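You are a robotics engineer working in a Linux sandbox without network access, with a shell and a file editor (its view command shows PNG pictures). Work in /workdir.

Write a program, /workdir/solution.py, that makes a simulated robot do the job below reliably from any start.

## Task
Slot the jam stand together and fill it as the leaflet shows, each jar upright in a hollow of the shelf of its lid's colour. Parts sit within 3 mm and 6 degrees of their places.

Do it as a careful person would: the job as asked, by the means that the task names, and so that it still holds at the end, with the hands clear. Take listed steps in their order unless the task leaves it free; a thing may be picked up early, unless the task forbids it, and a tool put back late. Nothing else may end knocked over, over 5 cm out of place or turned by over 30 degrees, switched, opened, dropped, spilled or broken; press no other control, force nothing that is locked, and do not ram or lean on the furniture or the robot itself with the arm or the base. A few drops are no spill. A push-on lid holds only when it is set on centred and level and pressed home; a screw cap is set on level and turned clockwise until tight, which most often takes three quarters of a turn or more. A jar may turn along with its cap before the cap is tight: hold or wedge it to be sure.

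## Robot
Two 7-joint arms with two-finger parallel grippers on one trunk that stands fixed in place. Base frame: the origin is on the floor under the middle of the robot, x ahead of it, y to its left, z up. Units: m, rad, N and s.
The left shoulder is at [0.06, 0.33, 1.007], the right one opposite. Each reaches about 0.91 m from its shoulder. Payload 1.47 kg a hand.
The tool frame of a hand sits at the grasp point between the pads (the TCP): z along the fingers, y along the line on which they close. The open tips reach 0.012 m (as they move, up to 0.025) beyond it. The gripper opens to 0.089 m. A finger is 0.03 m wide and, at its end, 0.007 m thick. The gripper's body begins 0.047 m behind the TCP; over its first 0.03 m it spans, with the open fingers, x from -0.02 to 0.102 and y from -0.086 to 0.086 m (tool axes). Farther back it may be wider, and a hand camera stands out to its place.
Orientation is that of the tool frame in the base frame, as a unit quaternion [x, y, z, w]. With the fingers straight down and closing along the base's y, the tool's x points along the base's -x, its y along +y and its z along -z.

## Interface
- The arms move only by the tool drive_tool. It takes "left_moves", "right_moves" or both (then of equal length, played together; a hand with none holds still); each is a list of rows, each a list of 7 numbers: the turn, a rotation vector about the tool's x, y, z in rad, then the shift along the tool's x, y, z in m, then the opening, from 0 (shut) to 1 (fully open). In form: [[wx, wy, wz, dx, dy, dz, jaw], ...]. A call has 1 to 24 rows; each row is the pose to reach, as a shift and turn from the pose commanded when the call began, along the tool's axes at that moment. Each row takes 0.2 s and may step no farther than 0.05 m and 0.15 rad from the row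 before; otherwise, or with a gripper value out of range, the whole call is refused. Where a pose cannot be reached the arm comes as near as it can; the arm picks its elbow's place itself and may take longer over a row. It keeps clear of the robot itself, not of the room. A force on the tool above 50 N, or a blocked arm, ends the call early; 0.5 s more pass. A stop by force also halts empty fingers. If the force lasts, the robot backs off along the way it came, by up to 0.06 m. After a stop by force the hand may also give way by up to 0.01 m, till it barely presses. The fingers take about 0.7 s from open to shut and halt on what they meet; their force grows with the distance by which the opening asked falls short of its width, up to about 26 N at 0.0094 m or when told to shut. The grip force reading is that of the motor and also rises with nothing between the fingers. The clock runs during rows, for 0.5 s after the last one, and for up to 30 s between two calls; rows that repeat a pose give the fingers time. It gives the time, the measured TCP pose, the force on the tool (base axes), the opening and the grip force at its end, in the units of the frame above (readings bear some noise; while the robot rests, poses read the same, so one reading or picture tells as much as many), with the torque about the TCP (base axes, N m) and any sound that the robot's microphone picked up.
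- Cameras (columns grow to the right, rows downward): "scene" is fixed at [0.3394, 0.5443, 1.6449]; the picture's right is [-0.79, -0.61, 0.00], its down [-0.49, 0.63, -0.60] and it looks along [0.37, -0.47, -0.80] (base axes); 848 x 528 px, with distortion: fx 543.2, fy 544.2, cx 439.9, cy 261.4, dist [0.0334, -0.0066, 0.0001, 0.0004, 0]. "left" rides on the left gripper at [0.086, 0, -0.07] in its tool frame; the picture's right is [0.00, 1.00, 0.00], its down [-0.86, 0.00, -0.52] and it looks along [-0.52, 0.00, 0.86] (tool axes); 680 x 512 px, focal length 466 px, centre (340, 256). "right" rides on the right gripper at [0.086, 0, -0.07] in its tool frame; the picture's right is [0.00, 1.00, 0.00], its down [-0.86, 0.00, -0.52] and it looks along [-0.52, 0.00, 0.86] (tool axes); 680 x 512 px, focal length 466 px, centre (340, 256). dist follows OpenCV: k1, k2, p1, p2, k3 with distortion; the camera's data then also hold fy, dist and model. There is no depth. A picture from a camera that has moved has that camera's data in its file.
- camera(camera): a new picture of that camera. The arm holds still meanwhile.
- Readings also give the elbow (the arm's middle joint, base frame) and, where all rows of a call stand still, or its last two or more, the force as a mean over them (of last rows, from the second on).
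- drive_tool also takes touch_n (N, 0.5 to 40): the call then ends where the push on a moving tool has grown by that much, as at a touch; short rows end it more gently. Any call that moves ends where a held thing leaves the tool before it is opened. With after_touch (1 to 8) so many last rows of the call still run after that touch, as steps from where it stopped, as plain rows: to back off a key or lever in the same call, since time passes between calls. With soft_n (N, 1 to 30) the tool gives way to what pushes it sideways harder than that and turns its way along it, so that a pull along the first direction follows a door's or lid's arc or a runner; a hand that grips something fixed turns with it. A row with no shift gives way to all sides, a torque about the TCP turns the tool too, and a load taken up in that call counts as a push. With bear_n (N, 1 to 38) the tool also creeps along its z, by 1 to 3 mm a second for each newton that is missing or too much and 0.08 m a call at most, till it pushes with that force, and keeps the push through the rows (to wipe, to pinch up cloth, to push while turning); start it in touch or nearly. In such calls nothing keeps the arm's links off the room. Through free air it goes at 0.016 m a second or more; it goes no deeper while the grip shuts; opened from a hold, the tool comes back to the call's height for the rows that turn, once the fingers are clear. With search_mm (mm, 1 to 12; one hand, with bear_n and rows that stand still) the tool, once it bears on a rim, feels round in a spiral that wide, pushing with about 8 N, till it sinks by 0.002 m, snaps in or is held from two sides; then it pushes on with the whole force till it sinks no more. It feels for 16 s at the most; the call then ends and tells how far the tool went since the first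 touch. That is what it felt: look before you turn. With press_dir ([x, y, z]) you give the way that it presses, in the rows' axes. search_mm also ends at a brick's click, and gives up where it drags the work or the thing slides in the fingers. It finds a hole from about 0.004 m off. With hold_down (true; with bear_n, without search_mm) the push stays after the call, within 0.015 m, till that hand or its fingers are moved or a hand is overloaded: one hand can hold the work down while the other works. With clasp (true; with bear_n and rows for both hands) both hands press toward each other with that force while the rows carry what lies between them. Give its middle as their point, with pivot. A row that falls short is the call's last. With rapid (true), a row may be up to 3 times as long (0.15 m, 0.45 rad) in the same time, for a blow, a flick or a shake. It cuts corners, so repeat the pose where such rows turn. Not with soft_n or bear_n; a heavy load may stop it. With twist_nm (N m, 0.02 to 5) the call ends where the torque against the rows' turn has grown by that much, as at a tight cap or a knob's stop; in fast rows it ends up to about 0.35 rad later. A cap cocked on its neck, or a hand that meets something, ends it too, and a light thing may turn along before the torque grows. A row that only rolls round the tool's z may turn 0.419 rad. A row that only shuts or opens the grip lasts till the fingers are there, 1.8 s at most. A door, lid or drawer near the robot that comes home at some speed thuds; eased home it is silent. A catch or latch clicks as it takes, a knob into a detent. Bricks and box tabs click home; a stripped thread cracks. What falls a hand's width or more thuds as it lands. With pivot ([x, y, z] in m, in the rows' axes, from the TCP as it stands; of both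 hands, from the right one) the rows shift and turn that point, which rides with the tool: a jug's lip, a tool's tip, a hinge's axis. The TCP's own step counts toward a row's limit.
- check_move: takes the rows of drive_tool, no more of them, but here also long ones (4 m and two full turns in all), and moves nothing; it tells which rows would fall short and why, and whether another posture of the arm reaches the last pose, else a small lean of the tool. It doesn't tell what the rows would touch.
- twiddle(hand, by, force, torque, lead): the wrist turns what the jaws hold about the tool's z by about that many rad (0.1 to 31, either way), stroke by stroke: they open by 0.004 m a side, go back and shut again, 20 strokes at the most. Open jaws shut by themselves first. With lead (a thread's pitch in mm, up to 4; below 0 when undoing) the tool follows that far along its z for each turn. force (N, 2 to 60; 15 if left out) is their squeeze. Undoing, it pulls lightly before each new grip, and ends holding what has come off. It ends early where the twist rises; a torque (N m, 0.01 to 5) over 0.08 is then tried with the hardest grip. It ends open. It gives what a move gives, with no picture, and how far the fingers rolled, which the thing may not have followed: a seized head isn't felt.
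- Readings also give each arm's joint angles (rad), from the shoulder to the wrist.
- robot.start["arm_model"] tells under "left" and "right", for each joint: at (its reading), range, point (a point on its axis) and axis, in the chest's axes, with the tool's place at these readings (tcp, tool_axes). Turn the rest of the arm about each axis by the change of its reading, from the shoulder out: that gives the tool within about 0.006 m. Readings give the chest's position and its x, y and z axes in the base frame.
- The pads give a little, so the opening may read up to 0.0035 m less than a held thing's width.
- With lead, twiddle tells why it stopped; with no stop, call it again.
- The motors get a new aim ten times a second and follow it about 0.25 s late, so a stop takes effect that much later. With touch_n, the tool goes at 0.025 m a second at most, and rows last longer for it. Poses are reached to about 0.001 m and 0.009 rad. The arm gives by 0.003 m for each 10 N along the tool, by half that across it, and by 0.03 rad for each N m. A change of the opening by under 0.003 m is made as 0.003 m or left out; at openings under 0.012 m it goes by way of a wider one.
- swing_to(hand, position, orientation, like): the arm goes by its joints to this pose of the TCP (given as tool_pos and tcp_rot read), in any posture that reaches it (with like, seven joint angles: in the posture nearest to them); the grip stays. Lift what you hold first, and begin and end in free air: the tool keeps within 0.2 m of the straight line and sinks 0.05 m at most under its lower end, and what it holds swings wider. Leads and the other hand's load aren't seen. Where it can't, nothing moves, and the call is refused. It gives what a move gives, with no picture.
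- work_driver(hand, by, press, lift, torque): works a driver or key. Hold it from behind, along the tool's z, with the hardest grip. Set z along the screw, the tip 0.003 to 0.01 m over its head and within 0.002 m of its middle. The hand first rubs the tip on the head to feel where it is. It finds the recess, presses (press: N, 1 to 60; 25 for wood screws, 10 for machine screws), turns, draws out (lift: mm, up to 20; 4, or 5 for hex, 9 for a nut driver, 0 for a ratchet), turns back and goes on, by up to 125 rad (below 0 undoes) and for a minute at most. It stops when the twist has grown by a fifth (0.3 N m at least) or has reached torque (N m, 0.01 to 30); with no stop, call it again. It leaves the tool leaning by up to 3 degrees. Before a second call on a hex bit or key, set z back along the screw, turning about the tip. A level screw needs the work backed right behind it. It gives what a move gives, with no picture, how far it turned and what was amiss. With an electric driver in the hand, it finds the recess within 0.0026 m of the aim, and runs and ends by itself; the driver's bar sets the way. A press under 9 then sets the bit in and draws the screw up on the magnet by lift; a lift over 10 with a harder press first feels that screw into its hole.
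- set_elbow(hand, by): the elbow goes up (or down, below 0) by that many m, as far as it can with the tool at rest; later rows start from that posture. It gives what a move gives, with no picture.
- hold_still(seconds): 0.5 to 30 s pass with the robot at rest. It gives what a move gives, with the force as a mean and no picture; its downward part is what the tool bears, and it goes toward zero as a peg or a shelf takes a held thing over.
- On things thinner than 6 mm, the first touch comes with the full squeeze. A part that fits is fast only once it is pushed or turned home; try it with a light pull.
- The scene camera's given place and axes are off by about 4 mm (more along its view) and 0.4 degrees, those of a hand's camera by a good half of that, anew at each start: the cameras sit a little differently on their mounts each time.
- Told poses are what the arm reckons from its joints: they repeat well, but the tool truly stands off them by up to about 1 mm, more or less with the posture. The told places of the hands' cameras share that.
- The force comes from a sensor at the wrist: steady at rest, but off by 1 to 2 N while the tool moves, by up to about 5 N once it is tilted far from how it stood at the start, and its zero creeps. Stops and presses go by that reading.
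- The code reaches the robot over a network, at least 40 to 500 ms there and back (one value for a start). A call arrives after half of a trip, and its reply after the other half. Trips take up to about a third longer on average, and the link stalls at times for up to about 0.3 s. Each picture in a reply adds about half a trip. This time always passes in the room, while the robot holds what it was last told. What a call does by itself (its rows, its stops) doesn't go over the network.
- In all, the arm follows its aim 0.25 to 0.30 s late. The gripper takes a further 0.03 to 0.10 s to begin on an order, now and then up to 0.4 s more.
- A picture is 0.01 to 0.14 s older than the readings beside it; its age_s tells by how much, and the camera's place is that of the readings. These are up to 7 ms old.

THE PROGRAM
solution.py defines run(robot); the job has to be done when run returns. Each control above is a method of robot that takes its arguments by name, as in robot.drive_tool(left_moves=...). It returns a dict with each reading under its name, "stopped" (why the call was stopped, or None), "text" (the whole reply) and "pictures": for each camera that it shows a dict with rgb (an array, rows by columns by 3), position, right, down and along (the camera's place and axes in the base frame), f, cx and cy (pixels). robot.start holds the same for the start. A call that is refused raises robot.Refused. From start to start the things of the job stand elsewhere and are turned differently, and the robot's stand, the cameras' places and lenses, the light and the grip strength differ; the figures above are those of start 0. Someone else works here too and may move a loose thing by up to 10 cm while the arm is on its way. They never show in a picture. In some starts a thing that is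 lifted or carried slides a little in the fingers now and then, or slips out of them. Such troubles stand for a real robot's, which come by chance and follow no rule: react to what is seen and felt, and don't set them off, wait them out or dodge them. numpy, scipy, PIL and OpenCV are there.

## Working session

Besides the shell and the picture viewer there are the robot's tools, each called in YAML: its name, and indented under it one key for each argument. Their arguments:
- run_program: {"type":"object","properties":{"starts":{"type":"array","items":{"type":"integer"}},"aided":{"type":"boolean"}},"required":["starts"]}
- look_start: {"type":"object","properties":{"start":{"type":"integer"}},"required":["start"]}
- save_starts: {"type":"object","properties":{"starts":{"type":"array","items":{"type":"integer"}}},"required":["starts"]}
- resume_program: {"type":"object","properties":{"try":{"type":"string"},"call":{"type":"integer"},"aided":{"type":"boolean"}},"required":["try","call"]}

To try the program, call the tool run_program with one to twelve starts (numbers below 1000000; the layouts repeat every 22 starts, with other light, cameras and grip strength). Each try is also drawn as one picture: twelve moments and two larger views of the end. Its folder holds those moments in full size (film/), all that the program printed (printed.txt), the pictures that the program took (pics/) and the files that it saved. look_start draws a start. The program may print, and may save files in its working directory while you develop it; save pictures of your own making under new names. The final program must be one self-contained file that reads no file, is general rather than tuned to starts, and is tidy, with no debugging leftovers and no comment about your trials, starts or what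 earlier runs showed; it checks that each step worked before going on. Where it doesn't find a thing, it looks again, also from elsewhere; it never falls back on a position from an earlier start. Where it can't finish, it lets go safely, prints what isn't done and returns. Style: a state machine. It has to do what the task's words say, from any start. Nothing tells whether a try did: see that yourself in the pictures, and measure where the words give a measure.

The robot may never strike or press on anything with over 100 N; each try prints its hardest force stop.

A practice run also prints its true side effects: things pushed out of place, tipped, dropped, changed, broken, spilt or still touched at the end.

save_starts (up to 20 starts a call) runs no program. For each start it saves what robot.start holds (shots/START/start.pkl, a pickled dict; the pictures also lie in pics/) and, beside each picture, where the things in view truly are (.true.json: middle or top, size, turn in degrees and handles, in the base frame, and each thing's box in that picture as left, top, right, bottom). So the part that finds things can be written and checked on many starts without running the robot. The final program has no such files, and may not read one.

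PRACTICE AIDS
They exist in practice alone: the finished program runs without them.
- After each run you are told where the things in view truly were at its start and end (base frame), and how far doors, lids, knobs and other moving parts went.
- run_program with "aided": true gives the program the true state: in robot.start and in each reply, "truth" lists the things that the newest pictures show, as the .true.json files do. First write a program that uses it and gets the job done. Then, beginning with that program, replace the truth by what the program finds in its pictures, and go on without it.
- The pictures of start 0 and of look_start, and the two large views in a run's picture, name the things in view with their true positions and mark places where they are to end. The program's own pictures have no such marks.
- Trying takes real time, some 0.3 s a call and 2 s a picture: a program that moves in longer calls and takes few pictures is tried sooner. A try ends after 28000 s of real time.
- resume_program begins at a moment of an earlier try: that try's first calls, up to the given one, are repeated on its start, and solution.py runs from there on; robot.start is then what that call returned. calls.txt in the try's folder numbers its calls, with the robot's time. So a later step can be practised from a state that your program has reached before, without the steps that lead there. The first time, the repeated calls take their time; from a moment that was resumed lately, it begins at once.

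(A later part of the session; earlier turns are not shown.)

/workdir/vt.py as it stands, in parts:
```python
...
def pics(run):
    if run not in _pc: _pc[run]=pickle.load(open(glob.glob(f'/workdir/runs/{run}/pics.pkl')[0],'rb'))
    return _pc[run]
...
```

```bash
cd /workdir && cat src/g_job.py
```

```text
# ---------------------------------------------------------------- choosing the next transfer

@dataclass
class Transfer:
    """One part's way to a seat or, without one, to a berth or to the other hand's `onward` transfer."""
    cost: float
    part: Part
    seat: Seat
    arm: Arm
    grasp: Grasp
    start: np.ndarray
    end: np.ndarray
    onward: "Transfer" = None
    in_hand: np.ndarray = None
    setbacks: int = 0

    def needs_gauging(self):
        return self.part.shape is SIDE and self.setbacks > 0

    def about_tool(self, twists):
        """Twists in the tool's axes, as expected errors of the part's pose."""
        return adjoint(moved(self.arm.pose, -self.part.pose[:3, 3])) @ twists


class Planner:
    def __init__(self, world, arms):
        self.world, self.arms = world, arms
        self.penalties = Counter()

    def holds(self, part, T):
        """(effort, way round) for each arm and grasp that can hold the part where it lies at T."""
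        obstacles = self.world.solids(part)
        ways = {(arm, grasp): easiest(arm.kinematics, part.shape, T, grasp, obstacles)
                for arm in self.arms for grasp in GRASPS[part.shape]}
        return {key: way for key, way in ways.items() if way[0] < np.inf}

    def link(self, part, seat, picks, places):
        """The easiest transfer by a hold that is common to both ends, or None."""
        return cheapest(Transfer(self.price(key, picks) + places[key][0], part, seat, *key, start, places[key][1])
                        for key, (_, start) in picks.items() if key in places)

    def price(self, key, holds):
        return key[1].cost + self.penalties[key] + holds[key][0]

    def stopovers(self, part, places):
        """The holds at each free berth, with the cost of going on from there added to their efforts."""
        world = self.world
        for berth in world.berths:
            if berth.shape is part.shape and part.shape.boxes.at(berth.pose).clearance(world.solids(part)) > 2 * MM:
                holds = self.holds(part, berth.pose)
                rest = self.link(part, None, holds, places)
                if rest:
                    yield {key: (effort + rest.cost + 0.5, T) for key, (effort, T) in holds.items()}

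    def pass_on(self, part, picks, ends):
        """The easiest transfer in which one hand passes the part to the other for one of the ends, or None."""
        place = np.clip(self.world.foot.pose[:2, 3], (0.45, -0.12), (0.55, 0.12))
        gives = [Transfer(self.price(key, picks), part, None, *key, picks[key][1], None) for key in picks]
        takes = [Transfer(self.price(key, holds), part, seat, *key, None, holds[key][1])
                 for seat, holds in ends for key in holds]
        pairs = [(give, take) for give in gives for take in takes if give.arm is not take.arm
                 and not (give.grasp.in_hollow or take.grasp.in_hollow)]

        def meetings():
            for give, take in sorted(pairs, key=lambda pair: pair[0].cost + pair[1].cost)[:1500]:
                for way in ways_round(np.eye(4), min(SYMMETRY[part.shape], 4)):
                    if leave_room((give.grasp, take.grasp), way):
                        strain, T = meeting((give.arm.kinematics, take.arm.kinematics),
                                            (give.grasp.tool, way @ take.grasp.tool), place)
                        if T is not None:
                            yield replace(give, cost=give.cost + take.cost + strain + 1.5, end=T,
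                                          onward=replace(take, start=T @ way))

        return cheapest(itertools.islice(meetings(), 12))

    def way_to(self, seat, part, picks, places):
        """The first leg of a part's easiest way: straight, by way of a berth, or through the other hand."""
        ends = [(seat, places), *((None, holds) for holds in self.stopovers(part, places))]
        best = cheapest(self.link(part, end, picks, holds) for end, holds in ends)
        return best if best and best.cost < 4 else cheapest([best, self.pass_on(part, picks, ends)])

    def transfer_of(self, parts, seats):
        """The easiest transfer of one of the parts toward the hardest of the seats, or None."""
        picks = {part: self.holds(part, part.pose) for part in parts}
        options = []
        for seat in seats if parts else ():
            places = self.holds(parts[0], self.world.goal(seat))
            best = cheapest(self.link(part, seat, picks[part], places) for part in parts)
            if not best or best.cost > 2:
                best = cheapest(self.way_to(seat, part, picks[part], places) for part in parts)
            options.append(best)
        return max(filter(None, options), key=lambda transfer: transfer.cost, default=None)

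    def next_transfer(self):
        """A transfer for the leaflet's next step; a fallen part goes before the others."""
        seats, parts = self.world.next_step()
        strays = [part for part in parts if apart(part.pose, resting(part.shape, part.pose)) > 8 * MM]
        return self.transfer_of(strays, seats) or self.transfer_of([p for p in parts if p not in strays], seats)


def cheapest(transfers):
    return min(filter(None, transfers), key=lambda transfer: transfer.cost, default=None)


# ---------------------------------------------------------------- the job

class State(Enum):
    SURVEY = auto()
    SEEK = auto()
    PLAN = auto()
    APPROACH = auto()
    GRASP = auto()
    HAND_OVER = auto()
    CARRY = auto()
    GAUGE = auto()
    SEAT = auto()
    RELEASE = auto()
    CHECK = auto()
    INSPECT = auto()
    PRESS = auto()
    RECOVER = auto()
    FINISH = auto()
    END = auto()


STATIONS = [("right", [(0.50, -0.42), (0.70, -0.15)]), ("left", [(0.50, 0.30), (0.72, 0.15)]),
            ("left", [(0.66, 0.42), (0.40, 0.10)]), ("right", [(0.40, -0.20), (0.62, -0.55)])]
VANTAGES = sorted(itertools.product(*2 * [np.arange(-5, 6) * 0.04], (0, 0.04, 0.08)),
                  key=lambda offset: np.linalg.norm(offset) + offset[2])
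SIDE_VIEWS = np.array([(-0.03, -0.18, 0.31), (-0.17, 0, 0.31), (-0.03, 0.18, 0.31)])
CROSS_VIEWS = [(*xy, z) for radius, z in ((0.27, 0.18), (0.33, 0.25)) for xy in polygon(0, 0, radius, 24)]
TIPS_CLEAR = {SIDE: 0.06, SHELF: 0.022, JAR: 0.042}
HELD_DOUBT = {SIDE: spread(0.1, 0.1, 0.3, 0.2), SHELF: spread(0.6, 0.6, 0.7, 0.7), JAR: spread(0.25, 0.25, 0.5, 0.4)}
PASSED_DOUBT = spread(1, 1, 2, 2)
SLIDING = np.diag([1.5 * DEG, 6 * DEG, 0.3 * DEG, 4 * MM, 0.3 * MM, 4 * MM])
BETWEEN_PADS = np.diag([0.02 * DEG, 6 * DEG, 0.02 * DEG, 4 * MM, 0.02 * MM, 4 * MM])
PROBES = np.vstack([[0, 0], [0, 0], polygon(0, 0, 1.0, 4), polygon(0, 0, 1.8, 6)]) * MM
HOME_PUSHES = {SIDE: [(8, 0.8 * MM), (14, 2.5 * MM)], SHELF: [(8, 0.8 * MM), (13, 1.4 * MM)], JAR: [(6, 2.2 * MM)]}
MOST_SETBACKS = 10
MOST_PUSHES = 3
LONGEST_NUDGE = 4 * MM
NUDGE_FORCE = 10
PRESS_FORCE = 20


class Job:
    """The state machine: each state is a method that returns the next one, or raises a Setback."""

    def __init__(self, robot):
        self.arms = {hand: Arm(robot, hand) for hand in ("left", "right")}
        self.arm = self.arms["right"]
        self.world = World()
        self.planner = Planner(self.world, self.arms.values())
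        self.transfer = None
        self.places = []
        self.inspected = False
        self.setbacks, self.pushed = Counter(), Counter()

    def run(self):
        state = State.SURVEY
        while state is not State.END:
            try:
                state = getattr(self, state.name.lower())()
            except Setback as trouble:
                print(f"{state.name}: {trouble}")
                state = State.RECOVER if self.may_try_again() else State.FINISH

    def may_try_again(self, weight=1):
        progress = len(self.world.stand())
        self.setbacks[progress] += weight
        return self.setbacks[progress] < MOST_SETBACKS

    # -- moving about and looking

    def other(self, arm):
        return next(other for other in self.arms.values() if other is not arm)

    def body(self, arm):
        """The hand with its load, in the tool's frame, and all that they must keep clear of."""
        load = [part for part in self.world.parts if part.held and arm is self.transfer.arm]
        boxes = [part.shape.boxes.at(self.transfer.in_hand) for part in load]
        return Boxes.join([gripper_boxes(max(arm.opening, arm.width)), *boxes]), self.world.solids(*load)

    def travel(self, arm, goal):
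        """Take a hand and its load to a pose, once the other arm, unless it has a load, is out of the way."""
        other = self.other(arm)
        if other.grip is None:
            if goal is not arm.rest and other.distance(other.rest) > 0.03:
                self.travel(other, other.rest)
            self.arm = arm
        high = max(arm.aim[2, 3], goal[2, 3]) > SWING_HEIGHT + 0.02
        if arm.grip is None and (high or arm.twisted() and arm.distance(goal) > 0.12):
            arm.swing_over(goal)
        room = 0.015 if arm.grip is None else 0.022
        try:
            arm.drive(route(arm.kinematics, arm.aim, goal, *self.body(arm), room))
        except FellShort:
            arm.turn_over(goal)
            arm.drive(route(arm.kinematics, arm.aim, goal, *self.body(arm), room))

    def look_down(self, arm, target, offsets, headings=(0.0,)):
        views = []
        for offset, heading in itertools.product(offsets, headings):
            tool = viewpoint(arm.kinematics, np.array(target), offset, heading, self.world.backdrop())
            if tool is not None:
                arm.opening = FULL_OPENING
                with contextlib.suppress(FellShort):
                    self.travel(arm, tool)
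                views.append(arm.look())
        return views

    def look_round(self, target):
        """Close pictures of a place from three sides, by the nearer arm."""
        arm = min(self.arms.values(), key=lambda arm: np.linalg.norm(target - arm.kinematics.shoulder))
        return self.look_down(arm, target, SIDE_VIEWS @ self.world.outward().T)

    def look_at(self, arm, near, *groups):
        """A picture from the pose nearest to `near` that lets each group of parts be measured in all directions."""
        body, obstacles = self.body(arm)
        obstacles = Boxes.join([obstacles, self.world.backdrop()])
        near = arm.kinematics.within_reach(near)
        best, firmest = near, 0
        for tool in (moved(near, offset) for offset in VANTAGES):
            if arm.kinematics.best(tool) and body.at(tool).clearance(obstacles) > 0.015:
                self.follow(tool)
                firm = min(self.world.firmness(arm.outlook(tool), group) for group in groups)
                if firm > firmest + 3:
                    best, firmest = tool, firm
                if firmest > 20:
                    break
        self.travel(arm, best)
        arm.settle()
        self.follow(arm.pose)
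        return arm.look()

    def look_across(self, holder, part, marks):
        """A picture by the free hand, from its own side, that shows both the held part and the marks well."""
        arm, world = self.other(holder), self.world
        screens, middle = holder.boxes(), apply(part.pose, part.shape.edges.point.mean(0))
        keep_out = Boxes.join([world.backdrop(), world.solids(), screens]).grown(0.04)
        tools = [viewpoint(arm.kinematics, middle, offset, 0.0, keep_out)
                 for offset in CROSS_VIEWS if offset[1] * np.sign(arm.kinematics.shoulder[1]) > 0.1]
        tools = [tool for tool in tools if tool is not None]
        require(tools, f"the other hand finds no place to see the {part} from")
        arm.opening = FULL_OPENING
        with contextlib.suppress(FellShort):
            self.travel(arm, max(tools, key=lambda tool: min(
                world.firmness(arm.outlook(tool).screened(screens), group) for group in ([part], marks))))
        return arm.look().screened(screens)

    def follow(self, tool):
        if self.transfer and self.transfer.part.held:
            self.transfer.part.pose = tool @ self.transfer.in_hand

    def calibrate_camera(self, arm, views):
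        """Correct a camera's mount by its pictures of the flat parts."""
        marks = [part for part in self.world.parts if part.shape in (FOOT, SHELF)]
        for part in marks:
            part.pose = resting(part.shape, part.pose)
        for _ in range(2):
            fits = [(view, part, refit([view], part.shape, part.pose, spread(1, 5, 10, 10), self.world.solids(part)))
                    for view in views for part in marks]
            sightings = [(view, part, seen) for view, part, seen in fits if seen.support > 0.76 and seen.count > 120]
            if len({view for view, _, _ in sightings}) < 3:
                return
            arm.mount, arm.calibrated = calibrate(sightings), True
            for view, part, seen in sightings:
                part.pose = resting(part.shape, view.told @ arm.mount @ inverse(view.camera) @ seen.pose)
            for view in views:
                view.mount = arm.mount

    def start_seeking(self):
        """List the places to search: where a part was lost or its like lie, then farther and farther off."""
        world = self.world
        leads = sorted(world.lost[::-1] + world.parts, key=lambda part: not world.lacks(part.shape))
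        first, *known = (part.pose[:2, 3] for part in leads)
        self.places = []
        for place in [first, *sorted(known, key=lambda xy: np.linalg.norm(xy - first)), *polygon(*first, 0.25, 6)]:
            place = np.append(np.clip(place, *WORK_AREA + [[0.1], [-0.1]]), TABLE_Z + 0.03)
            if all(np.linalg.norm(place - other) > 0.14 for other in self.places):
                self.places.append(place)
        return State.SEEK

    # -- finding the parts

    def survey(self):
        """Look over the table with each hand's camera, calibrate it, and find the parts."""
        world = self.world
        for hand, places in STATIONS:
            arm = self.arms[hand]
            if arm.calibrated:
                continue
            views = [view for place in places for view in self.look_down(arm, (*place, TABLE_Z), [0.53 * UP])]
            for view in views:
                world.discover_resting([view], WORK_AREA, (FOOT, SHELF), spread(0.3, 2, 4, 5))
            marks = [part.pose[:3, 3] for part in world.parts if part.shape in (FOOT, SHELF)]
            if marks:
                nearest = min(marks, key=lambda mark: np.linalg.norm(mark - arm.kinematics.shoulder))
                views += self.look_down(arm, nearest, [0.33 * UP], (-1.3, 0.0, 1.3))
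                self.calibrate_camera(arm, views)
            if arm.calibrated:
                world.discover_resting(views, WORK_AREA)
        require(all(arm.calibrated for arm in self.arms.values()), "too little is seen to calibrate the cameras")
        return self.start_seeking() if world.missing() else State.PLAN

    def seek(self):
        """Look closely at one place for the parts that are missing, however they lie."""
        world, place = self.world, self.places.pop(0)
        views = self.look_round(place)
        if views:
            self.take_stock(views, place)
        return State.SEEK if world.missing() and self.places else State.PLAN

    def take_stock(self, views, place):
        """What is lost is sought first, as it may hide others; then whatever else turns out to be gone."""
        world, area = self.world, around(place, 0.2)
        world.register(views)
        world.discover_anyhow(views, area)
        lost = world.missing()
        world.review(views, place)
        if world.missing() != lost:
            world.discover_anyhow(views, area)
        world.fill_seats()

    def plan(self):
        world = self.world
        self.transfer = None
        if not world.foot:
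            return State.FINISH
        world.berths = world.berths or [copy.copy(part) for part in world.parts]
        if not self.inspected and (world.complete() or self.faults()):
            return State.INSPECT
        if world.complete():
            return State.FINISH
        self.transfer = self.planner.next_transfer()
        if self.transfer:
            return State.APPROACH if self.transfer.seat or self.may_try_again() else State.FINISH
        for part in world.next_step()[1]:
            world.forget(part)
        return self.start_seeking() if self.may_try_again(4) else State.FINISH

    # -- taking a part

    def grasp_pose(self, off=0.0):
        move = self.transfer
        move.part.pose = nearest_way(move.part.shape, move.part.pose, move.start)
        tool = move.part.pose @ move.grasp.tool
        return moved(tool, off * way_out(tool))

    def approach(self):
        """Measure the part from above it, and once more with the fingers just over it."""
        arm, part = self.transfer.arm, self.transfer.part
        arm.opening = self.transfer.grasp.opening
        view = self.look_at(arm, self.grasp_pose(0.11), [part])
        require(self.world.sees(view, part, spread(0.1, 1, 3, 0.4)), f"the {part} is not where it was")
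        require(colour_of([view], part.shape, part.pose) in (part.colour, None), f"this is no {part}")
        self.travel(arm, arm.kinematics.within_reach(self.grasp_pose(TIPS_CLEAR[part.shape])))
        require(self.world.sees(arm.look(), part, spread(0.05, 0.1, 0.5, 0.2)), f"the {part} is not where it was")
        return State.GRASP

    def grasp(self):
        move = self.transfer
        arm, part, grasp = move.arm, move.part, move.grasp
        tool = self.grasp_pose()
        advance = (tip_reach(grasp.width) - tip_reach(grasp.opening)) * -tool[2, 2]
        arm.drive([self.grasp_pose(0.02), self.grasp_pose(-advance - 3 * MM) if grasp.in_hollow else tool], touch_n=3)
        require(arm.pose[2, 3] - tool[2, 3] < 2 * MM, f"the fingers met something above the {part}")
        if grasp.in_hollow:
            arm.shift((advance + 0.8 * MM) * UP)
        require(arm.close_on(grasp), f"the fingers did not close on the {part}")
        self.world.sees(arm.look(), part, spread(0.05, 0.2, 0.7, 0.2))
        move.start, move.in_hand, part.held = part.pose, inverse(arm.pose) @ part.pose, True
        arm.shift(0.02 * UP, pace=0.005)
        return State.HAND_OVER if move.onward else State.CARRY

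    def hand_over(self):
        """Turn a fallen part the right way up by passing it to the other hand."""
        give, take = self.transfer, self.transfer.onward
        part, idle = give.part, take
        give.arm.rise(SWING_HEIGHT - give.arm.aim[2, 3])
        require(give.arm.holding(), "the part left the fingers")
        try:
            take.arm.set_opening(take.grasp.opening)
            give.arm.turn_over(give.end @ inverse(give.in_hand))
            take.arm.turn_over(backed(take.start @ take.grasp.tool, STAND_BACK))
            part.pose = nearest_way(part.shape, give.arm.pose @ give.in_hand, take.start)
            for back in (0.07, 0.0):
                view = take.arm.look().screened(give.arm.boxes())
                require(give.arm.holding() and self.world.sees(view, part, PASSED_DOUBT, starts=30),
                        f"the {part} is not seen in the fingers")
                take.arm.drive([backed(part.pose @ take.grasp.tool, back)], touch_n=5)
            require(take.arm.distance(part.pose @ take.grasp.tool) < 4 * MM and take.arm.close_on(take.grasp),
                    f"the other hand got no hold of the {part}")
            take.start, take.in_hand = take.end, inverse(take.arm.pose) @ part.pose
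            self.transfer, self.arm, idle = take, take.arm, give
        finally:
            idle.arm.set_opening(idle.grasp.opening)
            idle.arm.drive([backed(idle.arm.aim, STAND_BACK)], pace=0.015)
            idle.arm.turn_over(idle.arm.rest)
            self.arm.turn_over(self.transfer.start @ self.transfer.grasp.tool)
        return State.CARRY

    # -- putting it in

    def slid_fits(self, view, freedom):
        """Fits of the held part, beginning ever farther down from where it sat in the fingers."""
        part = self.transfer.part
        cover = self.world.cover(part)
        return (refit([view], part.shape, moved(part.pose, -drop * MM * UP), freedom, cover,
                      reaches=(14, 8, 5, 3, 2, 2)) for drop in (0, 3, 6, 10, 15, 20, 25, 30))

    def check_load(self, view):
        """Measure how the part sits in the fingers; a side shows too little of itself to tell where it has slid to."""
        move = self.transfer
        arm, part = move.arm, move.part
        self.follow(arm.pose)
        if move.needs_gauging():
            return
        seen = refit([view], part.shape, part.pose, HELD_DOUBT[part.shape], self.world.cover(part))
        seen = bettered(seen, self.slid_fits(view, move.about_tool(SLIDING)))
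        require(seen.support > 0.55, f"the {part} is not seen in the fingers")
        require(part.shape is not SIDE or apart(part.pose, seen.pose) < 2.5 * MM, f"the {part} has slid in the fingers")
        part.pose, move.in_hand = seen.pose, inverse(arm.pose) @ seen.pose

    def seat_pose(self, off=0.0):
        """The tool's pose with the part home, or above that; there a shelf keeps off the step behind it."""
        move = self.transfer
        shift = off * UP
        if move.seat:
            move.end = nearest_way(move.part.shape, self.world.goal(move.seat), move.end)
            if off and move.part.shape is SHELF:
                shift -= 5 * MM * self.world.foot.pose[:3, 1]
        return moved(move.end @ inverse(move.in_hand), shift)

    def carry(self):
        """Bring the part over its place, and measure both there with the same camera."""
        move, world = self.transfer, self.world
        view = self.look_at(move.arm, self.seat_pose(0.06), world.stand() if move.seat else [move.part])
        self.check_load(view)
        if move.seat:
            require(world.locate_stand([view]), "the stand is not where it was")
            for bearer in world.bearers(move.seat):
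                world.sees(view, bearer.part, spread(0.05, 0.1, 0.4, 0.2))
        return State.GAUGE if move.needs_gauging() else State.SEAT

    def gauge(self):
        """Measure the held side against its surroundings with the other hand's camera, which sees its face."""
        move, world = self.transfer, self.world
        part = move.part
        marks = world.stand() if move.seat else [mark for mark in world.parts if mark is not part]
        view = self.look_across(move.arm, part, marks)
        require(world.align(view, marks, POSTURE_DOUBT), "the other hand's camera does not find its bearings")
        freedom = move.about_tool(BETWEEN_PADS)
        fits = self.slid_fits(view, freedom)
        seen = bettered(next(fits), fits)
        require(seen.support > 0.55, f"the {part} is not seen in the fingers")
        part.pose = fit([view, move.arm.look()], part.shape, seen.pose, freedom, world.cover(part), (5, 3, 2, 2)).pose
        move.in_hand = inverse(move.arm.pose) @ part.pose
        return State.SEAT

    def seat(self):
        """Lower the part lightly till it goes in, feeling round where it meets the rim, then push it home."""
        move = self.transfer
        arm, depth = move.arm, DEPTH[move.part.shape]

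        def lower(force, slack):
            if arm.pose[2, 3] - home[2, 3] > slack:
                arm.bear_down(home, force)
            return arm.pose[2, 3] - home[2, 3] <= slack

        self.travel(arm, self.seat_pose(depth + 12 * MM))
        for probe in PROBES:
            arm.drive([self.seat_pose(depth + 4 * MM)], touch_n=3)
            self.check_load(arm.look())
            home = moved(self.seat_pose(), (*probe, 0))
            arm.drive([moved(home, (depth + 3 * MM) * UP)], pace=3 * MM)
            if lower(3, depth - 3 * MM) or lower(5, depth - 3 * MM):
                break
            arm.drive([moved(home, (depth + 4 * MM) * UP)])
        else:
            raise Setback(f"the {move.part} does not go in")
        for force, slack in HOME_PUSHES[move.part.shape]:
            lower(force, slack)
        return State.RELEASE

    def release(self):
        move = self.transfer
        arm, part = move.arm, move.part
        part.pose, part.held, self.inspected = move.end, False, False
        arm.set_opening(move.grasp.opening)
        arm.shift(0.02 * way_out(arm.aim), pace=0.007)
        arm.rise(0.09)
        return State.CHECK

    def check(self):
        move, world = self.transfer, self.world
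        view = self.look_at(move.arm, move.arm.aim, [move.part], world.stand() if move.seat else [move.part])
        require(not move.seat or world.locate_stand([view]), "the stand is not where it was")
        require(world.sees(view, move.part, spread(0.5, 0.5, 1, 1)), f"the {move.part} is not where it was put")
        world.fill_seats()
        require(not move.seat or move.seat.part, f"the {move.part} does not sit in its place")
        self.planner.penalties.clear()
        if move.part.shape is not JAR or world.complete():
            self.pushed.clear()
        return State.INSPECT if move.seat and move.seat.shape is SHELF else State.PLAN

    # -- truing up

    def faults(self):
        return [fault for fault in self.world.faults() if self.pushed[fault[1:]] < MOST_PUSHES]

    def inspect(self):
        """Measure the stand and each part in it from three sides."""
        world = self.world
        middle = apply(world.foot.pose, 0.06 * UP)
        lost = world.missing()
        self.take_stock(self.look_round(middle), middle)
        if world.missing() - lost:
            return self.start_seeking() if self.may_try_again() else State.FINISH
        self.inspected = True
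        return State.PRESS if self.faults() else State.PLAN

    def press(self):
        """Push the spot that is farthest off toward its place with the shut fingers."""
        world = self.world
        distance, seat, push = max(self.faults(), key=lambda fault: fault[0])
        self.pushed[seat, push] += 1
        obstacles = world.solids(seat.part) if seat.shape is SHELF else world.solids()
        ways = [(effort(arm.kinematics, seat.part.pose @ tool, 0.0, obstacles) + skew(tool), arm, tool)
                for arm in self.arms.values() for tool in push.tools]
        cost, arm, tool = min(ways, key=lambda way: way[0])
        if cost == np.inf:
            return State.PRESS if self.faults() else State.PLAN
        arm.opening = 0.0
        view = self.look_at(arm, moved(seat.part.pose @ tool, 0.08 * UP), world.stand())
        require(world.locate_stand([view]), "the stand is not where it was")
        ready, way = seat.part.pose @ tool, seat.part.pose[:3, :3] @ push.way
        self.travel(arm, moved(ready, 0.025 * UP))
        arm.drive([ready], touch_n=3)
        require(arm.pose[2, 3] - ready[2, 3] < 2 * MM, f"the fingers met something above the {seat.part}")
        if push.way[2]:
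            arm.shift(-15 * MM * UP, pace=3 * MM, touch_n=3)
            arm.bear_down(moved(arm.aim, -distance * UP), PRESS_FORCE)
        else:
            arm.push((PUSH_GAP + min(distance, LONGEST_NUDGE)) * way, NUDGE_FORCE)
        arm.drive([ready], pace=5 * MM)
        arm.rise(0.08)
        return State.INSPECT

    # -- setbacks and the end

    def withdraw(self):
        """Set down whatever the hand still has, and lift it clear."""
        arm = self.arm
        arm.set_opening(arm.opening)
        if arm.width > arm.opening + 4 * MM:
            arm.shift((TABLE_Z - arm.aim[2, 3]) * UP, touch_n=3)
            arm.set_opening(min(arm.width + 12 * MM, FULL_OPENING))
        for part in self.world.parts:
            part.held = False
        arm.rise(min(0.08, SWING_HEIGHT - arm.aim[2, 3]))

    def recover(self):
        """With the part still in hand, try once more and then take it back; else go and look for it."""
        move, arm = self.transfer, self.arm
        self.inspected = False
        if move:
            move.setbacks += 1
            self.planner.penalties[move.arm, move.grasp] += 0.4
            self.follow(move.arm.pose)
            if arm.holding() and move.setbacks < 6:
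                if move.setbacks > 3:
                    move.seat, move.onward, move.end = None, None, move.start
                return State.HAND_OVER if move.onward else State.CARRY
        self.withdraw()
        self.transfer = None
        if move:
            self.world.forget(move.part)
            return self.start_seeking()
        if not all(arm.calibrated for arm in self.arms.values()):
            return State.SURVEY
        return State.SEEK if self.places and self.world.missing() else State.PLAN

    def finish(self):
        try:
            self.withdraw()
            for arm in self.arms.values():
                if arm.distance(arm.rest) > 0.03:
                    self.travel(arm, arm.rest)
        except Setback as trouble:
            print(f"Not done: the hands could not be parked, as {trouble}.")
        empty = [str(Part(seat.shape, seat.colour, None)) for seat in self.world.seats if seat.part is None]
        askew = {str(seat.part) for distance, seat, _ in self.world.faults() if distance > 3 * MM}
        if empty:
            print("Not done: still to be put in:", ", ".join(empty))
        if askew:
            print("Not done: more than 3 mm off:", ", ".join(askew))
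        if not empty and not askew:
            print("The stand is built and filled.")
        return State.END


def run(robot):
    Job(robot).run()
```

```bash
cd /workdir && cat pv.py && python3 pv.py 3 0.9 042_132:27,28,30,32,35,36
```

```text
exec(open('/workdir/vt.py').read())
cols=int(sys.argv[1]); sc=float(sys.argv[2]); it=[(a.split(':')[0],int(i)) for a in sys.argv[3:] for i in a.split(':')[1].split(',')]
it=[(r.replace('_','_start') if 'start' not in r else r,i) for r,i in it]
sheet([pdraw(r,i,sc) for r,i in it],cols,'/workdir/tmp/a.png',1,[f"{r}:{i} {pics(r)[i]['state']}" for r,i in it])
```

View /workdir/tmp/a.png

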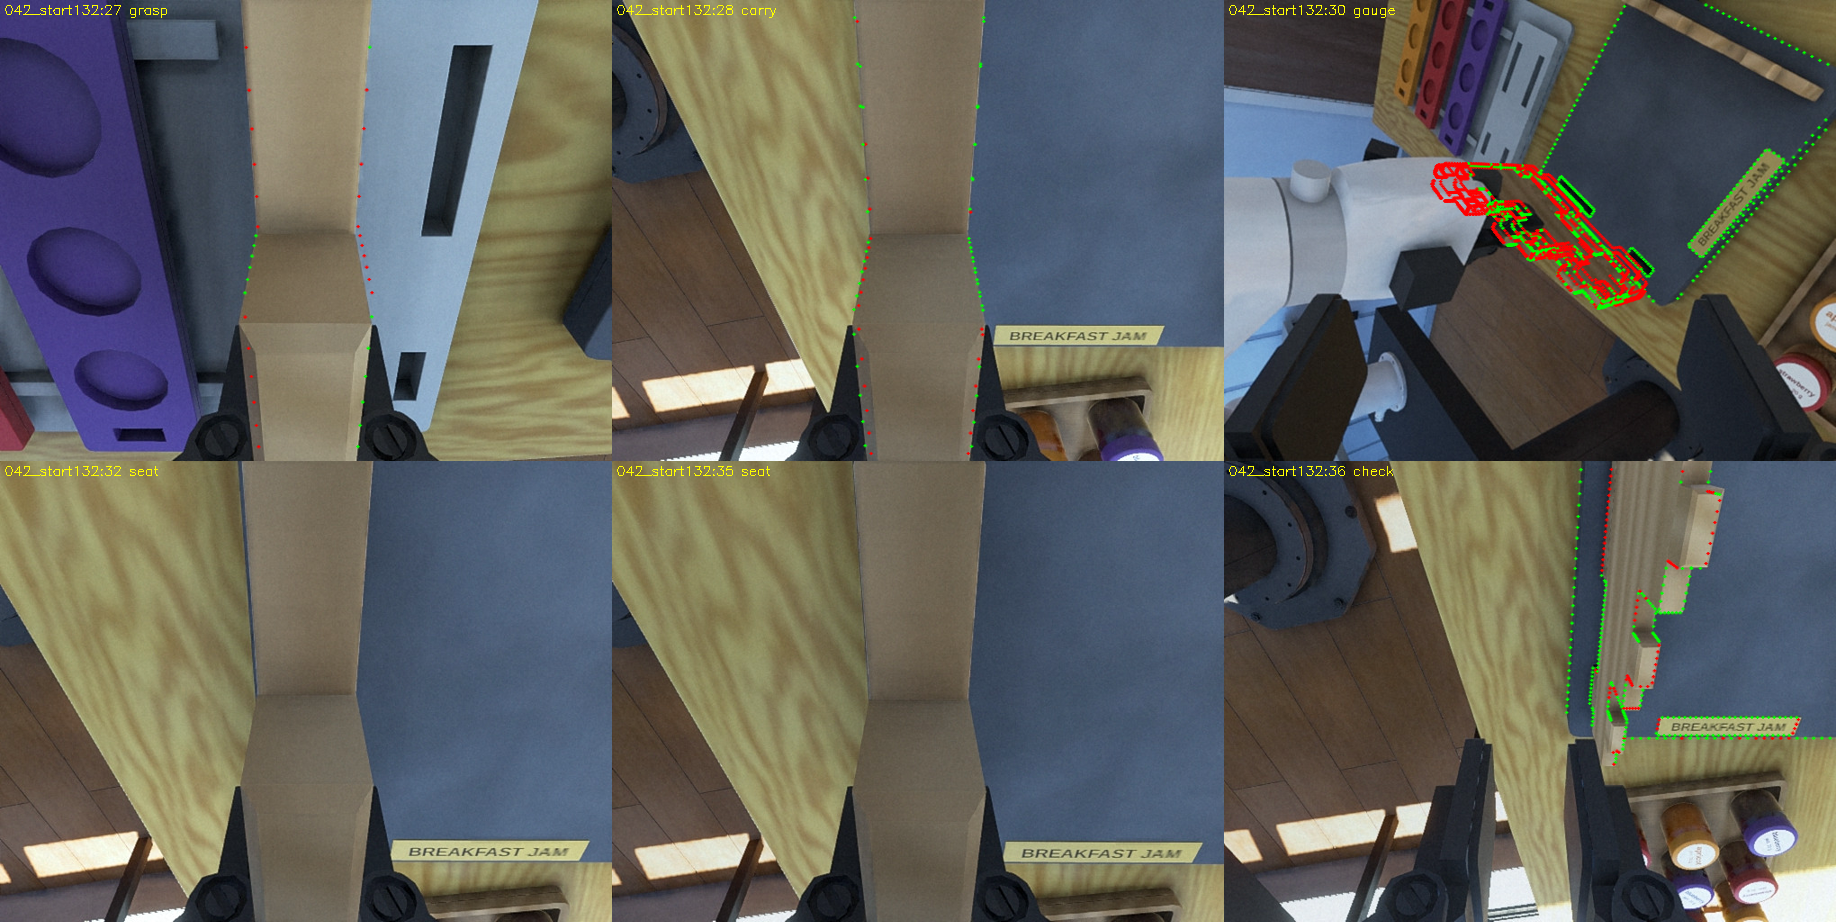

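```bash
cd /workdir; cat vt.py; cat src/c_vision.py; ls -la runs/*/pics.pkl | awk '{print $9}' | sed 's/runs\///;s/\/pics.pkl//' | tr '\n' ' '
```

```text
import sys,pickle,time
sys.path.insert(0,'/workdir')
import glob
for f in sorted(glob.glob('/workdir/src/[a-z]_*.py')): exec(open(f).read())
from shots import load,sheet
np.set_printoptions(precision=2,suppress=True,linewidth=170)
LAY=pickle.load(open('/workdir/layouts.pkl','rb'))
N10=(0,1,2,5,8,9,11,14,15,17,18,20)
def tpose(t):
    n=t['name']; c=t['centre']
    if 'foot' in n: return FOOT,level(c[0],c[1],t['foot_top_z'][1],t['yaw']*DEG)
    if 'side' in n: return SIDE,level(c[0],c[1],t['foot_top_z'][0]+0.012,t['yaw']*DEG)
    if 'shelf' in n: return SHELF,level(c[0],c[1],t['foot_top_z'][1],t['yaw']*DEG)
    if 'jam jar' in n: return JAR,level(c[0],c[1],t['foot_top_z'][1],0)
    return None,None
def draw(view,shape,T,im=None,sc=2,others=Boxes.of([]),col=(0,255,0),found=True):
    if im is None: im=cv2.resize(view.rgb.astype(np.uint8),None,fx=sc,fy=sc,interpolation=cv2.INTER_CUBIC)
    e=visible_edges(view,shape,T,others).at(T)
    if not len(e.point): return im
    p=view.project(e.point); f,n,s=seek_edges(view,e,3)
    for a,b,w in zip(p,f,s):
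        ok=np.linalg.norm(a-b)<1.2 and w>0.5
        cv2.circle(im,tuple(np.round(((a+0.5)*sc-0.5)*16).astype(int)),16,col if ok or not found else (255,0,0),-1,cv2.LINE_AA,4)
    return im
MOUNT=pose((0.0852,0,-0.0705),np.array([[0,1,0],[-0.8558,0,-0.5173],[-0.5173,0,0.8558]]).T)
def mkview(sh,mount=np.eye(4),w=0.089):
    v=View(sh[2],mount)
    if 'dist' in sh[2] or sh[0]=='scene': v.hand='scene'; return v
    tool=v.told@inverse(MOUNT)
    v.hand=min(('left','right'),key=lambda h:np.linalg.norm(np.array(sh[1][h+'_tool_pos'])-tool[:3,3]))
    w=sh[1][v.hand+'_gripper_width']; v.tool=pose(sh[1][v.hand+'_tool_pos'],Rotation.from_quat(sh[1][v.hand+'_tcp_rot']).as_matrix())
    b=Boxes.join([pad_boxes(w),hand_boxes(w)]).at(tool)
    b=Boxes(*(np.delete(a,[6,7],0) for a in vars(b).values())); b.half=b.half+0.003; v.screens=b
    return v
class Pt:
    def __init__(s,name,shape,pose): s.name,s.shape,s.pose=name,shape,pose
GROUND=Boxes.of([(0,2e3,-2e3,2e3,700,749)]); RACK=Boxes.of([(0,2e3,-2e3,2e3,700,767.5)])
def parts_of(n): return [Pt(t['name'],*tpose(t)) for k in LAY[n] for t in LAY[n][k] if tpose(t)[0]]
def oth(parts,p): return Boxes.join([RACK if p.shape is SIDE else GROUND]+[q.shape.boxes.at(q.pose) for q in parts if q is not p])
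def calibrated(n):
    s=load(f'010_start{n}'); views=[mkview(x) for x in s]; parts=parts_of(n); mounts={}
    for h in ('left','right'):
        vs=[v for v in views if v.hand==h]
        for it in range(2):
            S=[]
            for v in vs:
                for p in parts:
                    if p.shape in (FOOT,SHELF):
                        f=fit(v,p.shape,p.pose,(.02,.02,.1,.01,.01,.01),oth(parts,p),reaches=(8,5,3,2,2) if it==0 else (4,2,2))
                        if f.support>0.8 and f.count>120: S.append((v,p,f))
            m=calibrate(S)
            for v in vs: v.mount=m
        mounts[h]=m
    return s,views,parts,mounts
def loaded(n):
    M=pickle.load(open('/workdir/tmp/mounts.pkl','rb'))[n]; s=load(f'010_start{n}'); views=[mkview(x) for x in s]
    for v,x in zip(views,s): v.mount=M.get(v.hand,np.eye(4)); v.tag=x[0]
    return views,parts_of(n)
SH={v:k for k,v in KINDS.items()}
_pc={}
def pics(run):
    if run not in _pc: _pc[run]=pickle.load(open(glob.glob(f'/workdir/runs/{run}/pics.pkl')[0],'rb'))
    return _pc[run]
def pview(run,i):
    P=pics(run)[i]; p=dict(P['pic']); p['rgb']=cv2.imdecode(p['rgb'],1)
    v=View(p) if P['cam']=='scene' else View(p,P['mount'],gripper_boxes(P['width'],camera=False).grown(2*MM).at(P['tool']))
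    W=World(); W.parts=[Part(SH[k],c,T,h) for k,c,T,h in P['parts']]
    return v,W,P
def pdraw(run,i,sc=1):
    v,W,P=pview(run,i); im=cv2.resize(v.rgb.astype(np.uint8),None,fx=sc,fy=sc,interpolation=cv2.INTER_CUBIC)
    for k,g,T in P['fits']:
        c=[p for p in W.parts if p.shape is SH[k]]
        if c: im=draw(v,SH[k],T,im,sc,W.model(min(c,key=lambda p:gap(p.pose,g)[0]))[1])
    return im


# ---------------------------------------------------------------- pictures and edge fitting

class View:
    """One picture with its camera; `mount` corrects the told camera pose."""

    def __init__(self, picture, mount=np.eye(4), screens=NOTHING):
        u, _, vt = np.linalg.svd(np.array([picture[k] for k in ("right", "down", "along")]).T)
        self.told = pose(picture["position"], u @ vt)
        self.mount = mount
        self.screens = screens
        self.focal = np.array([picture["f"], picture.get("fy", picture["f"])])
        self.middle = np.array([picture["cx"], picture["cy"]]) - 0.5
        self.radial = picture.get("dist", (0.0, 0.0))[:2]
        self.rgb = np.asarray(picture["rgb"], np.float32)
        self.image = np.log(cv2.GaussianBlur(self.rgb, (0, 0), 0.7) + 30)

    @property
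    def camera(self):
        return self.told @ self.mount

    @property
    def eye(self):
        return self.camera[:3, 3]

    def screened(self, boxes):
        self.screens = Boxes.join([self.screens, boxes])
        return self

    def project(self, points):
        local = apply(inverse(self.camera), points)
        flat = np.where(local[..., 2:] > 0.01, local[..., :2] / np.maximum(local[..., 2:], 0.01), 2.0)
        r2 = np.minimum((flat ** 2).sum(-1, keepdims=True), 1.5)
        return self.middle + self.focal * flat * (1 + self.radial[0] * r2 + self.radial[1] * r2 ** 2)

    def holds(self, pixels, border=4):
        return ((pixels > border) & (pixels < np.array(self.rgb.shape[1::-1]) - 1 - border)).all(-1)

    def shows(self, points, others=NOTHING):
        seen = self.holds(self.project(points))
        seen[seen] = ~Boxes.join([self.screens, others]).hide(self.eye, points[seen])
        return seen

    def sample(self, pixels):
        grid = pixels.reshape(len(pixels), -1, 2).astype(np.float32)
        values = cv2.remap(self.image, grid, None, cv2.INTER_LINEAR, borderMode=cv2.BORDER_REPLICATE)
        return values.reshape(*pixels.shape[:-1], 3)


def visible_edges(view, shape, T, others):
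    """The edges that stand out in the picture: outlines, and creases between two broad faces."""
    edges = shape.edges.at(T)
    sight = view.eye - edges.point
    distance = np.linalg.norm(sight, axis=1, keepdims=True)
    breadth = np.einsum("nki,ni->nk", edges.normals, sight) * edges.widths * view.focal[0] / distance ** 2
    mirroring = shape.glossy & (breadth.max(1) > 1.4) & (breadth.max(1) < 5)
    keep = (breadth.prod(1) < 0) & ~mirroring | (breadth.min(1) > 5)
    keep &= abs((edges.along * sight / distance).sum(1)) < 0.95
    keep[keep] = view.shows(edges.point[keep], others if shape.convex else Boxes.join([others, shape.boxes.at(T)]))
    return shape.edges.only(keep)


def seek_edges(view, edges, reach):
    """For each edge point: the nearest strong edge in the picture, its normal and its strength."""
    pixels = view.project(edges.point)
    along = view.project(edges.point + edges.along * MM) - pixels
    along /= np.linalg.norm(along, axis=1, keepdims=True)
    normal = np.c_[along[:, 1], -along[:, 0]]
    steps = np.arange(-2 * reach - 3, 2 * reach + 4) / 2
    grid = (pixels[:, None, None] + steps[:, None, None] * normal[:, None, None]
            + np.arange(-2, 3)[:, None] * along[:, None, None])
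    profile = np.exp(view.sample(grid)).mean(2)
    rise = (profile[:, 2:] - profile[:, :-2]) / profile.mean((1, 2), keepdims=True)
    slope = np.linalg.norm(rise, axis=2) * (rise.sum(2) * edges.tone[:, None] >= 0)
    before, here, after = slope[:, :-2], slope[:, 1:-1], slope[:, 2:]
    peak = here * ((here >= before) & (here > after))
    best = np.argmax(peak * np.exp(-(steps[2:-2] / reach) ** 2), 1)
    before, here, after, peak = (a[np.arange(len(best)), best] for a in (before, here, after, peak))
    offset = steps[2:-2][best] + np.clip(0.25 * (after - before) / (2 * here - before - after + 1e-9), -0.3, 0.3)
    return pixels + offset[:, None] * normal, normal, peak ** 2 / (peak ** 2 + 0.04 ** 2)


def spread(tilt, yaw, across, up):
    """Expected errors of a pose as six twists in the base's axes, from degrees and millimetres."""
    return np.diag([tilt * DEG, tilt * DEG, yaw * DEG, across * MM, across * MM, up * MM])


def leverage(view, edges):
    """For each edge point, the level direction in which a shift of the part would show there."""
    across = np.cross(edges.along, edges.point - view.eye)
    return across[:, :2] / np.linalg.norm(across, axis=1, keepdims=True)


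def firmness(view, shape, T, others):
    """How many visible edge points hold a shape in the level direction in which the fewest do."""
    pulls = leverage(view, visible_edges(view, shape, T, others).at(T))
    return np.linalg.eigvalsh(pulls.T @ pulls)[0]


@dataclass
class Fit:
    """A measured pose, the share of its `count` edge points that agree, and the weight of its twists."""
    pose: np.ndarray
    support: float = 0.0
    count: int = 0
    information: np.ndarray = None

    @property
    def evidence(self):
        return self.support * self.count / (self.count + 10)

    @property
    def proof(self):
        """How many more points agree than would by chance."""
        return (self.support - 0.5) * self.count


def fit(views, shape, guess, doubt, others=NOTHING, reaches=(8, 5, 3, 2, 2), draw=np.zeros(6)):
    """Lay a shape's edges on the pictures, beginning `draw` times the expected errors off the guess."""
    doubt = adjoint(pose(axes=guess[:3, :3].T)) @ doubt
    prior = np.linalg.inv(doubt @ doubt.T)
    T = guess @ from_twist(doubt @ draw)
    for reach in reaches:
        seen = [(view, visible_edges(view, shape, T, others)) for view in views]
        seen = [(view, edges) for view, edges in seen if len(edges.point) >= 12]
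        if not seen:
            return Fit(guess)
        found, normal, strength = map(np.concatenate, zip(*(seek_edges(v, edges.at(T), reach) for v, edges in seen)))

        def misfit(P):
            return ((np.concatenate([v.project(apply(P, edges.point)) for v, edges in seen]) - found) * normal).sum(1)

        error = misfit(T)
        J = np.array([misfit(T @ from_twist(step)) - error for step in np.eye(6) * 1e-5]).T / 1e-5
        for scale in (0.7, 0.45, 0.3, 0.3):
            weight = strength / (1 + (error / (scale * reach + 0.3)) ** 2) ** 2
            information = J.T @ (weight[:, None] * J)
            pull = J.T @ (weight * error) + prior @ twist_of(inverse(guess) @ T)
            T = T @ from_twist(-np.linalg.solve(information + prior, pull))
            error = misfit(T)
    zoom = np.concatenate([v.focal[0] / np.linalg.norm(edges.at(T).point - v.eye, axis=1) for v, edges in seen])
    agree = strength * (abs(error) < np.maximum(1.2, 0.25 * MM * zoom))
    pulls = (np.concatenate([leverage(v, edges.at(T)) for v, edges in seen]) @ polygon(0, 0, 1, 36).T) ** 2
    weakest = ((agree @ pulls + 2) / (pulls.sum(0) + 2)).min()
    return Fit(T, min(agree.mean(), weakest + 0.15), len(found), information)


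def bettered(best, others):
    """A fit or, as long as it fails to take hold, whichever of the others is clearly better."""
    while best.count and best.support <= 0.78 and (other := next(others, None)):
        if other.support > best.support + max(0.08, 10 / best.count):
            best = other
    return best


def refit(views, shape, guess, doubt, others, starts=12, reaches=(8, 5, 3, 2, 2)):
    """A fit that starts again from round the guess where it fails to take hold."""
    draws = np.random.default_rng(0).normal(size=(starts, 6))
    return bettered(fit(views, shape, guess, doubt, others, reaches),
                    (fit(views, shape, guess, doubt, others, reaches, draw) for draw in draws))


MOUNT_SPREAD = np.array([0.005, 0.005, 0.005, 3 * MM, 3 * MM, 5 * MM])
ARM_SPREAD = np.array([0.0006, 0.0006, 0.0006, 0.3 * MM, 0.3 * MM, 0.3 * MM])


def calibrate(sightings):
    """The mount that brings one camera's sightings (view, part, fit) of level parts into agreement."""
    views = list(dict.fromkeys(view for view, _, _ in sightings))
    parts = list(dict.fromkeys(part for _, part, _ in sightings))
    spread = np.r_[MOUNT_SPREAD, np.tile(ARM_SPREAD, len(views)), np.ones(3 * len(parts))]
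    normal, pull = np.diag(spread ** -2), np.zeros(len(spread))
    for view, part, seen in sightings:
        in_camera = inverse(view.camera) @ seen.pose
        v, p = 6 + 6 * views.index(view), 6 + 6 * len(views) + 3 * parts.index(part)
        J = np.zeros((6, len(spread)))
        J[:, :6] = J[:, v:v + 6] = adjoint(inverse(in_camera))
        J[2:5, p:p + 3] = -np.eye(3)
        normal += J.T @ seen.information @ J
        pull += J.T @ seen.information @ twist_of(inverse(view.told @ in_camera) @ part.pose)
    return from_twist(np.linalg.solve(normal, pull)[:6])


# ---------------------------------------------------------------- searching a picture

class EdgeMaps:
    """How well pictures, laid flat on planes of some heights, show edges of each direction."""

    def __init__(self, views, area, cell, radius, others):
        self.views, self.cell, self.others = views, cell, others
        self.rim = int(radius / cell) + 2
        ticks = (np.arange(low - self.rim * cell, high + self.rim * cell, cell) for low, high in zip(*area))
        self.xy = np.stack(np.meshgrid(*ticks, indexing="ij"), -1)
        self.planes = {}

    def flatten(self, view, z):
        """Where the plane is seen, the gradient's squares, and the gradient of brightness."""
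        points = np.dstack([self.xy, np.full(self.xy.shape[:2], z)])
        pixels = view.project(points).astype(np.float32)
        blur = 0.4 * self.cell * view.focal[0] / max(view.eye[2] - z, 0.05)
        flat = cv2.remap(cv2.GaussianBlur(view.image, (0, 0), blur), pixels, None, cv2.INTER_LINEAR)
        sparse = points[::3, ::3]
        seen = view.shows(sparse.reshape(-1, 3), self.others).reshape(sparse.shape[:2])
        seen = seen.repeat(3, 0).repeat(3, 1)[:len(flat), :flat.shape[1]] & view.holds(pixels)
        gx, gy = np.gradient(flat, axis=(0, 1))
        squares = np.array([np.einsum("ijc,ijc->ij", a, b) for a, b in ((gx, gx), (gx, gy), (gy, gy))])
        return seen, *(seen * squares / (squares[0] + squares[2] + 0.07 ** 2)), gx.sum(2), gy.sum(2)

    def plane(self, storey):
        """Maps for 16 directions of edges that are brighter on their left, then for 8 of either tone."""
        if storey not in self.planes:
            total, count = np.zeros((16, *self.xy.shape[:2]), np.float32), np.float32(0.3)
            for view in self.views:
                seen, xx, xy, yy, gx, gy = self.flatten(view, storey * self.cell)
                count = count + seen
                for sector, (y, x) in enumerate(np.float32(polygon(0, 0, 1, 16)[:8] * (1, -1))):
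                    strength = (x * x * xx + 2 * x * y * xy + y * y * yy) ** 2
                    rising = strength * (x * gx + y * gy > 0)
                    total[sector] += rising
                    total[sector + 8] += strength - rising
            layers = np.concatenate([total, total[:8] + total[8:]])
            self.planes[storey] = ((layers + 0.1) / count * 255).astype(np.uint8)
        return self.planes[storey]

    def score(self, edges):
        """Mean strength of the edges, for each place of the area that they may be shifted to."""
        sector = np.round(np.arctan2(edges.along[:, 1], edges.along[:, 0]) * 8 / np.pi).astype(int)
        layers = np.where(edges.tone == 0, 16 + sector % 8, (sector + 8 * (edges.tone < 0)) % 16)
        cells = np.round(edges.point / self.cell).astype(int) + (self.rim, self.rim, 0)
        rows, columns = (size - 2 * self.rim for size in self.xy.shape[:2])
        total = np.zeros((rows, columns), np.uint16)
        for (i, j, storey), layer in zip(cells.tolist(), layers.tolist()):
            total += self.plane(storey)[layer, i:i + rows, j:j + columns]
        return total / np.float32(255 * len(cells))


def plan_view(shape, attitude, most=110):
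    """A sample of the near-level edges that show from straight above."""
    edges = shape.edges.at(attitude)
    rise = edges.normals[..., 2]
    sharp = (rise.min(1) < 0.1) | (edges.widths.min(1) > MM)
    edges = edges.only((rise.max(1) >= 0.1) & sharp & (abs(edges.along[:, 2]) < 0.8))
    if not shape.convex:
        edges = edges.only(~shape.boxes.at(attitude).hide(attitude[:3, 3] + 10 * UP, edges.point))
    return edges.only(np.random.default_rng(0).permutation(len(edges.point))[:most])


def search(maps, shape, attitudes, yaws, most):
    """Likeliest poses of a shape that rests in one of the attitudes, turned and shifted on the level."""
    places = maps.xy[maps.rim:-maps.rim, maps.rim:-maps.rim]
    best, choice, trials = np.zeros(places.shape[:2], np.float32), np.zeros(places.shape[:2], int), []
    for attitude in attitudes:
        edges = plan_view(shape, attitude)
        for turning in (level(0, 0, 0, yaw) for yaw in yaws):
            score = maps.score(edges.at(turning))
            choice[score > best] = len(trials)
            best = np.maximum(best, score)
            trials.append(turning @ attitude)
    poses = []
    while len(poses) < most and best.max() > 0.37:
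        peak = np.unravel_index(best.argmax(), best.shape)
        poses.append(level(*places[peak], 0) @ trials[choice[peak]])
        best[abs(places - places[peak]).max(2) < 0.017] = 0
    return poses
011_start1 011_start4 011_start5 011_start8 012_start10 012_start11 012_start12 012_start13 012_start15 012_start18 012_start2 012_start3 012_start6 012_start7 012_start9 013_start0 013_start10 013_start15 013_start7 014_start1 014_start11 014_start2 014_start3 014_start5 014_start7 014_start8 014_start9 015_start11 015_start12 015_start16 015_start18 015_start20 015_start4 015_start6 015_start9 016_start10 016_start13 016_start14 016_start17 016_start19 016_start21 017_start0 017_start10 017_start13 017_start14 017_start17 017_start21 018_start0 018_start1 018_start10 018_start13 018_start14 018_start15 018_start17 018_start19 018_start21 018_start8 020_start13 023_start13 024_start13 025_start22 025_start24 025_start25 025_start27 025_start29 026_start23 026_start26 026_start28 026_start30 026_start31 026_start32 026_start33 026_start34 026_start36 026_start40 027_start23 027_start30 027_start31 027_start35 027_start37 027_start38 027_start42 027_start44 027_start46 027_start47 027_start49 027_start51 028_start60 028_start61 028_start62 028_start63 028_start64 028_start65 028_start66 028_start67 028_start68 028_start69 028_start70 028_start71 029_start67 030_start66 031_start68 032_start72 032_start73 032_start74 032_start75 032_start76 032_start77 032_start78 032_start79 032_start80 032_start81 036_start100 036_start101 036_start107 036_start82 036_start84 036_start86 036_start88 036_start89 036_start93 036_start94 036_start96 036_start99 038_start200 040_start110 040_start111 040_start112 040_start115 040_start118 040_start119 040_start121 040_start128 041_start110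 041_start111 041_start112 041_start120 041_start125 041_start128 041_start130 042_start132 042_start135 042_start137 042_start141 042_start147 042_start150 
```

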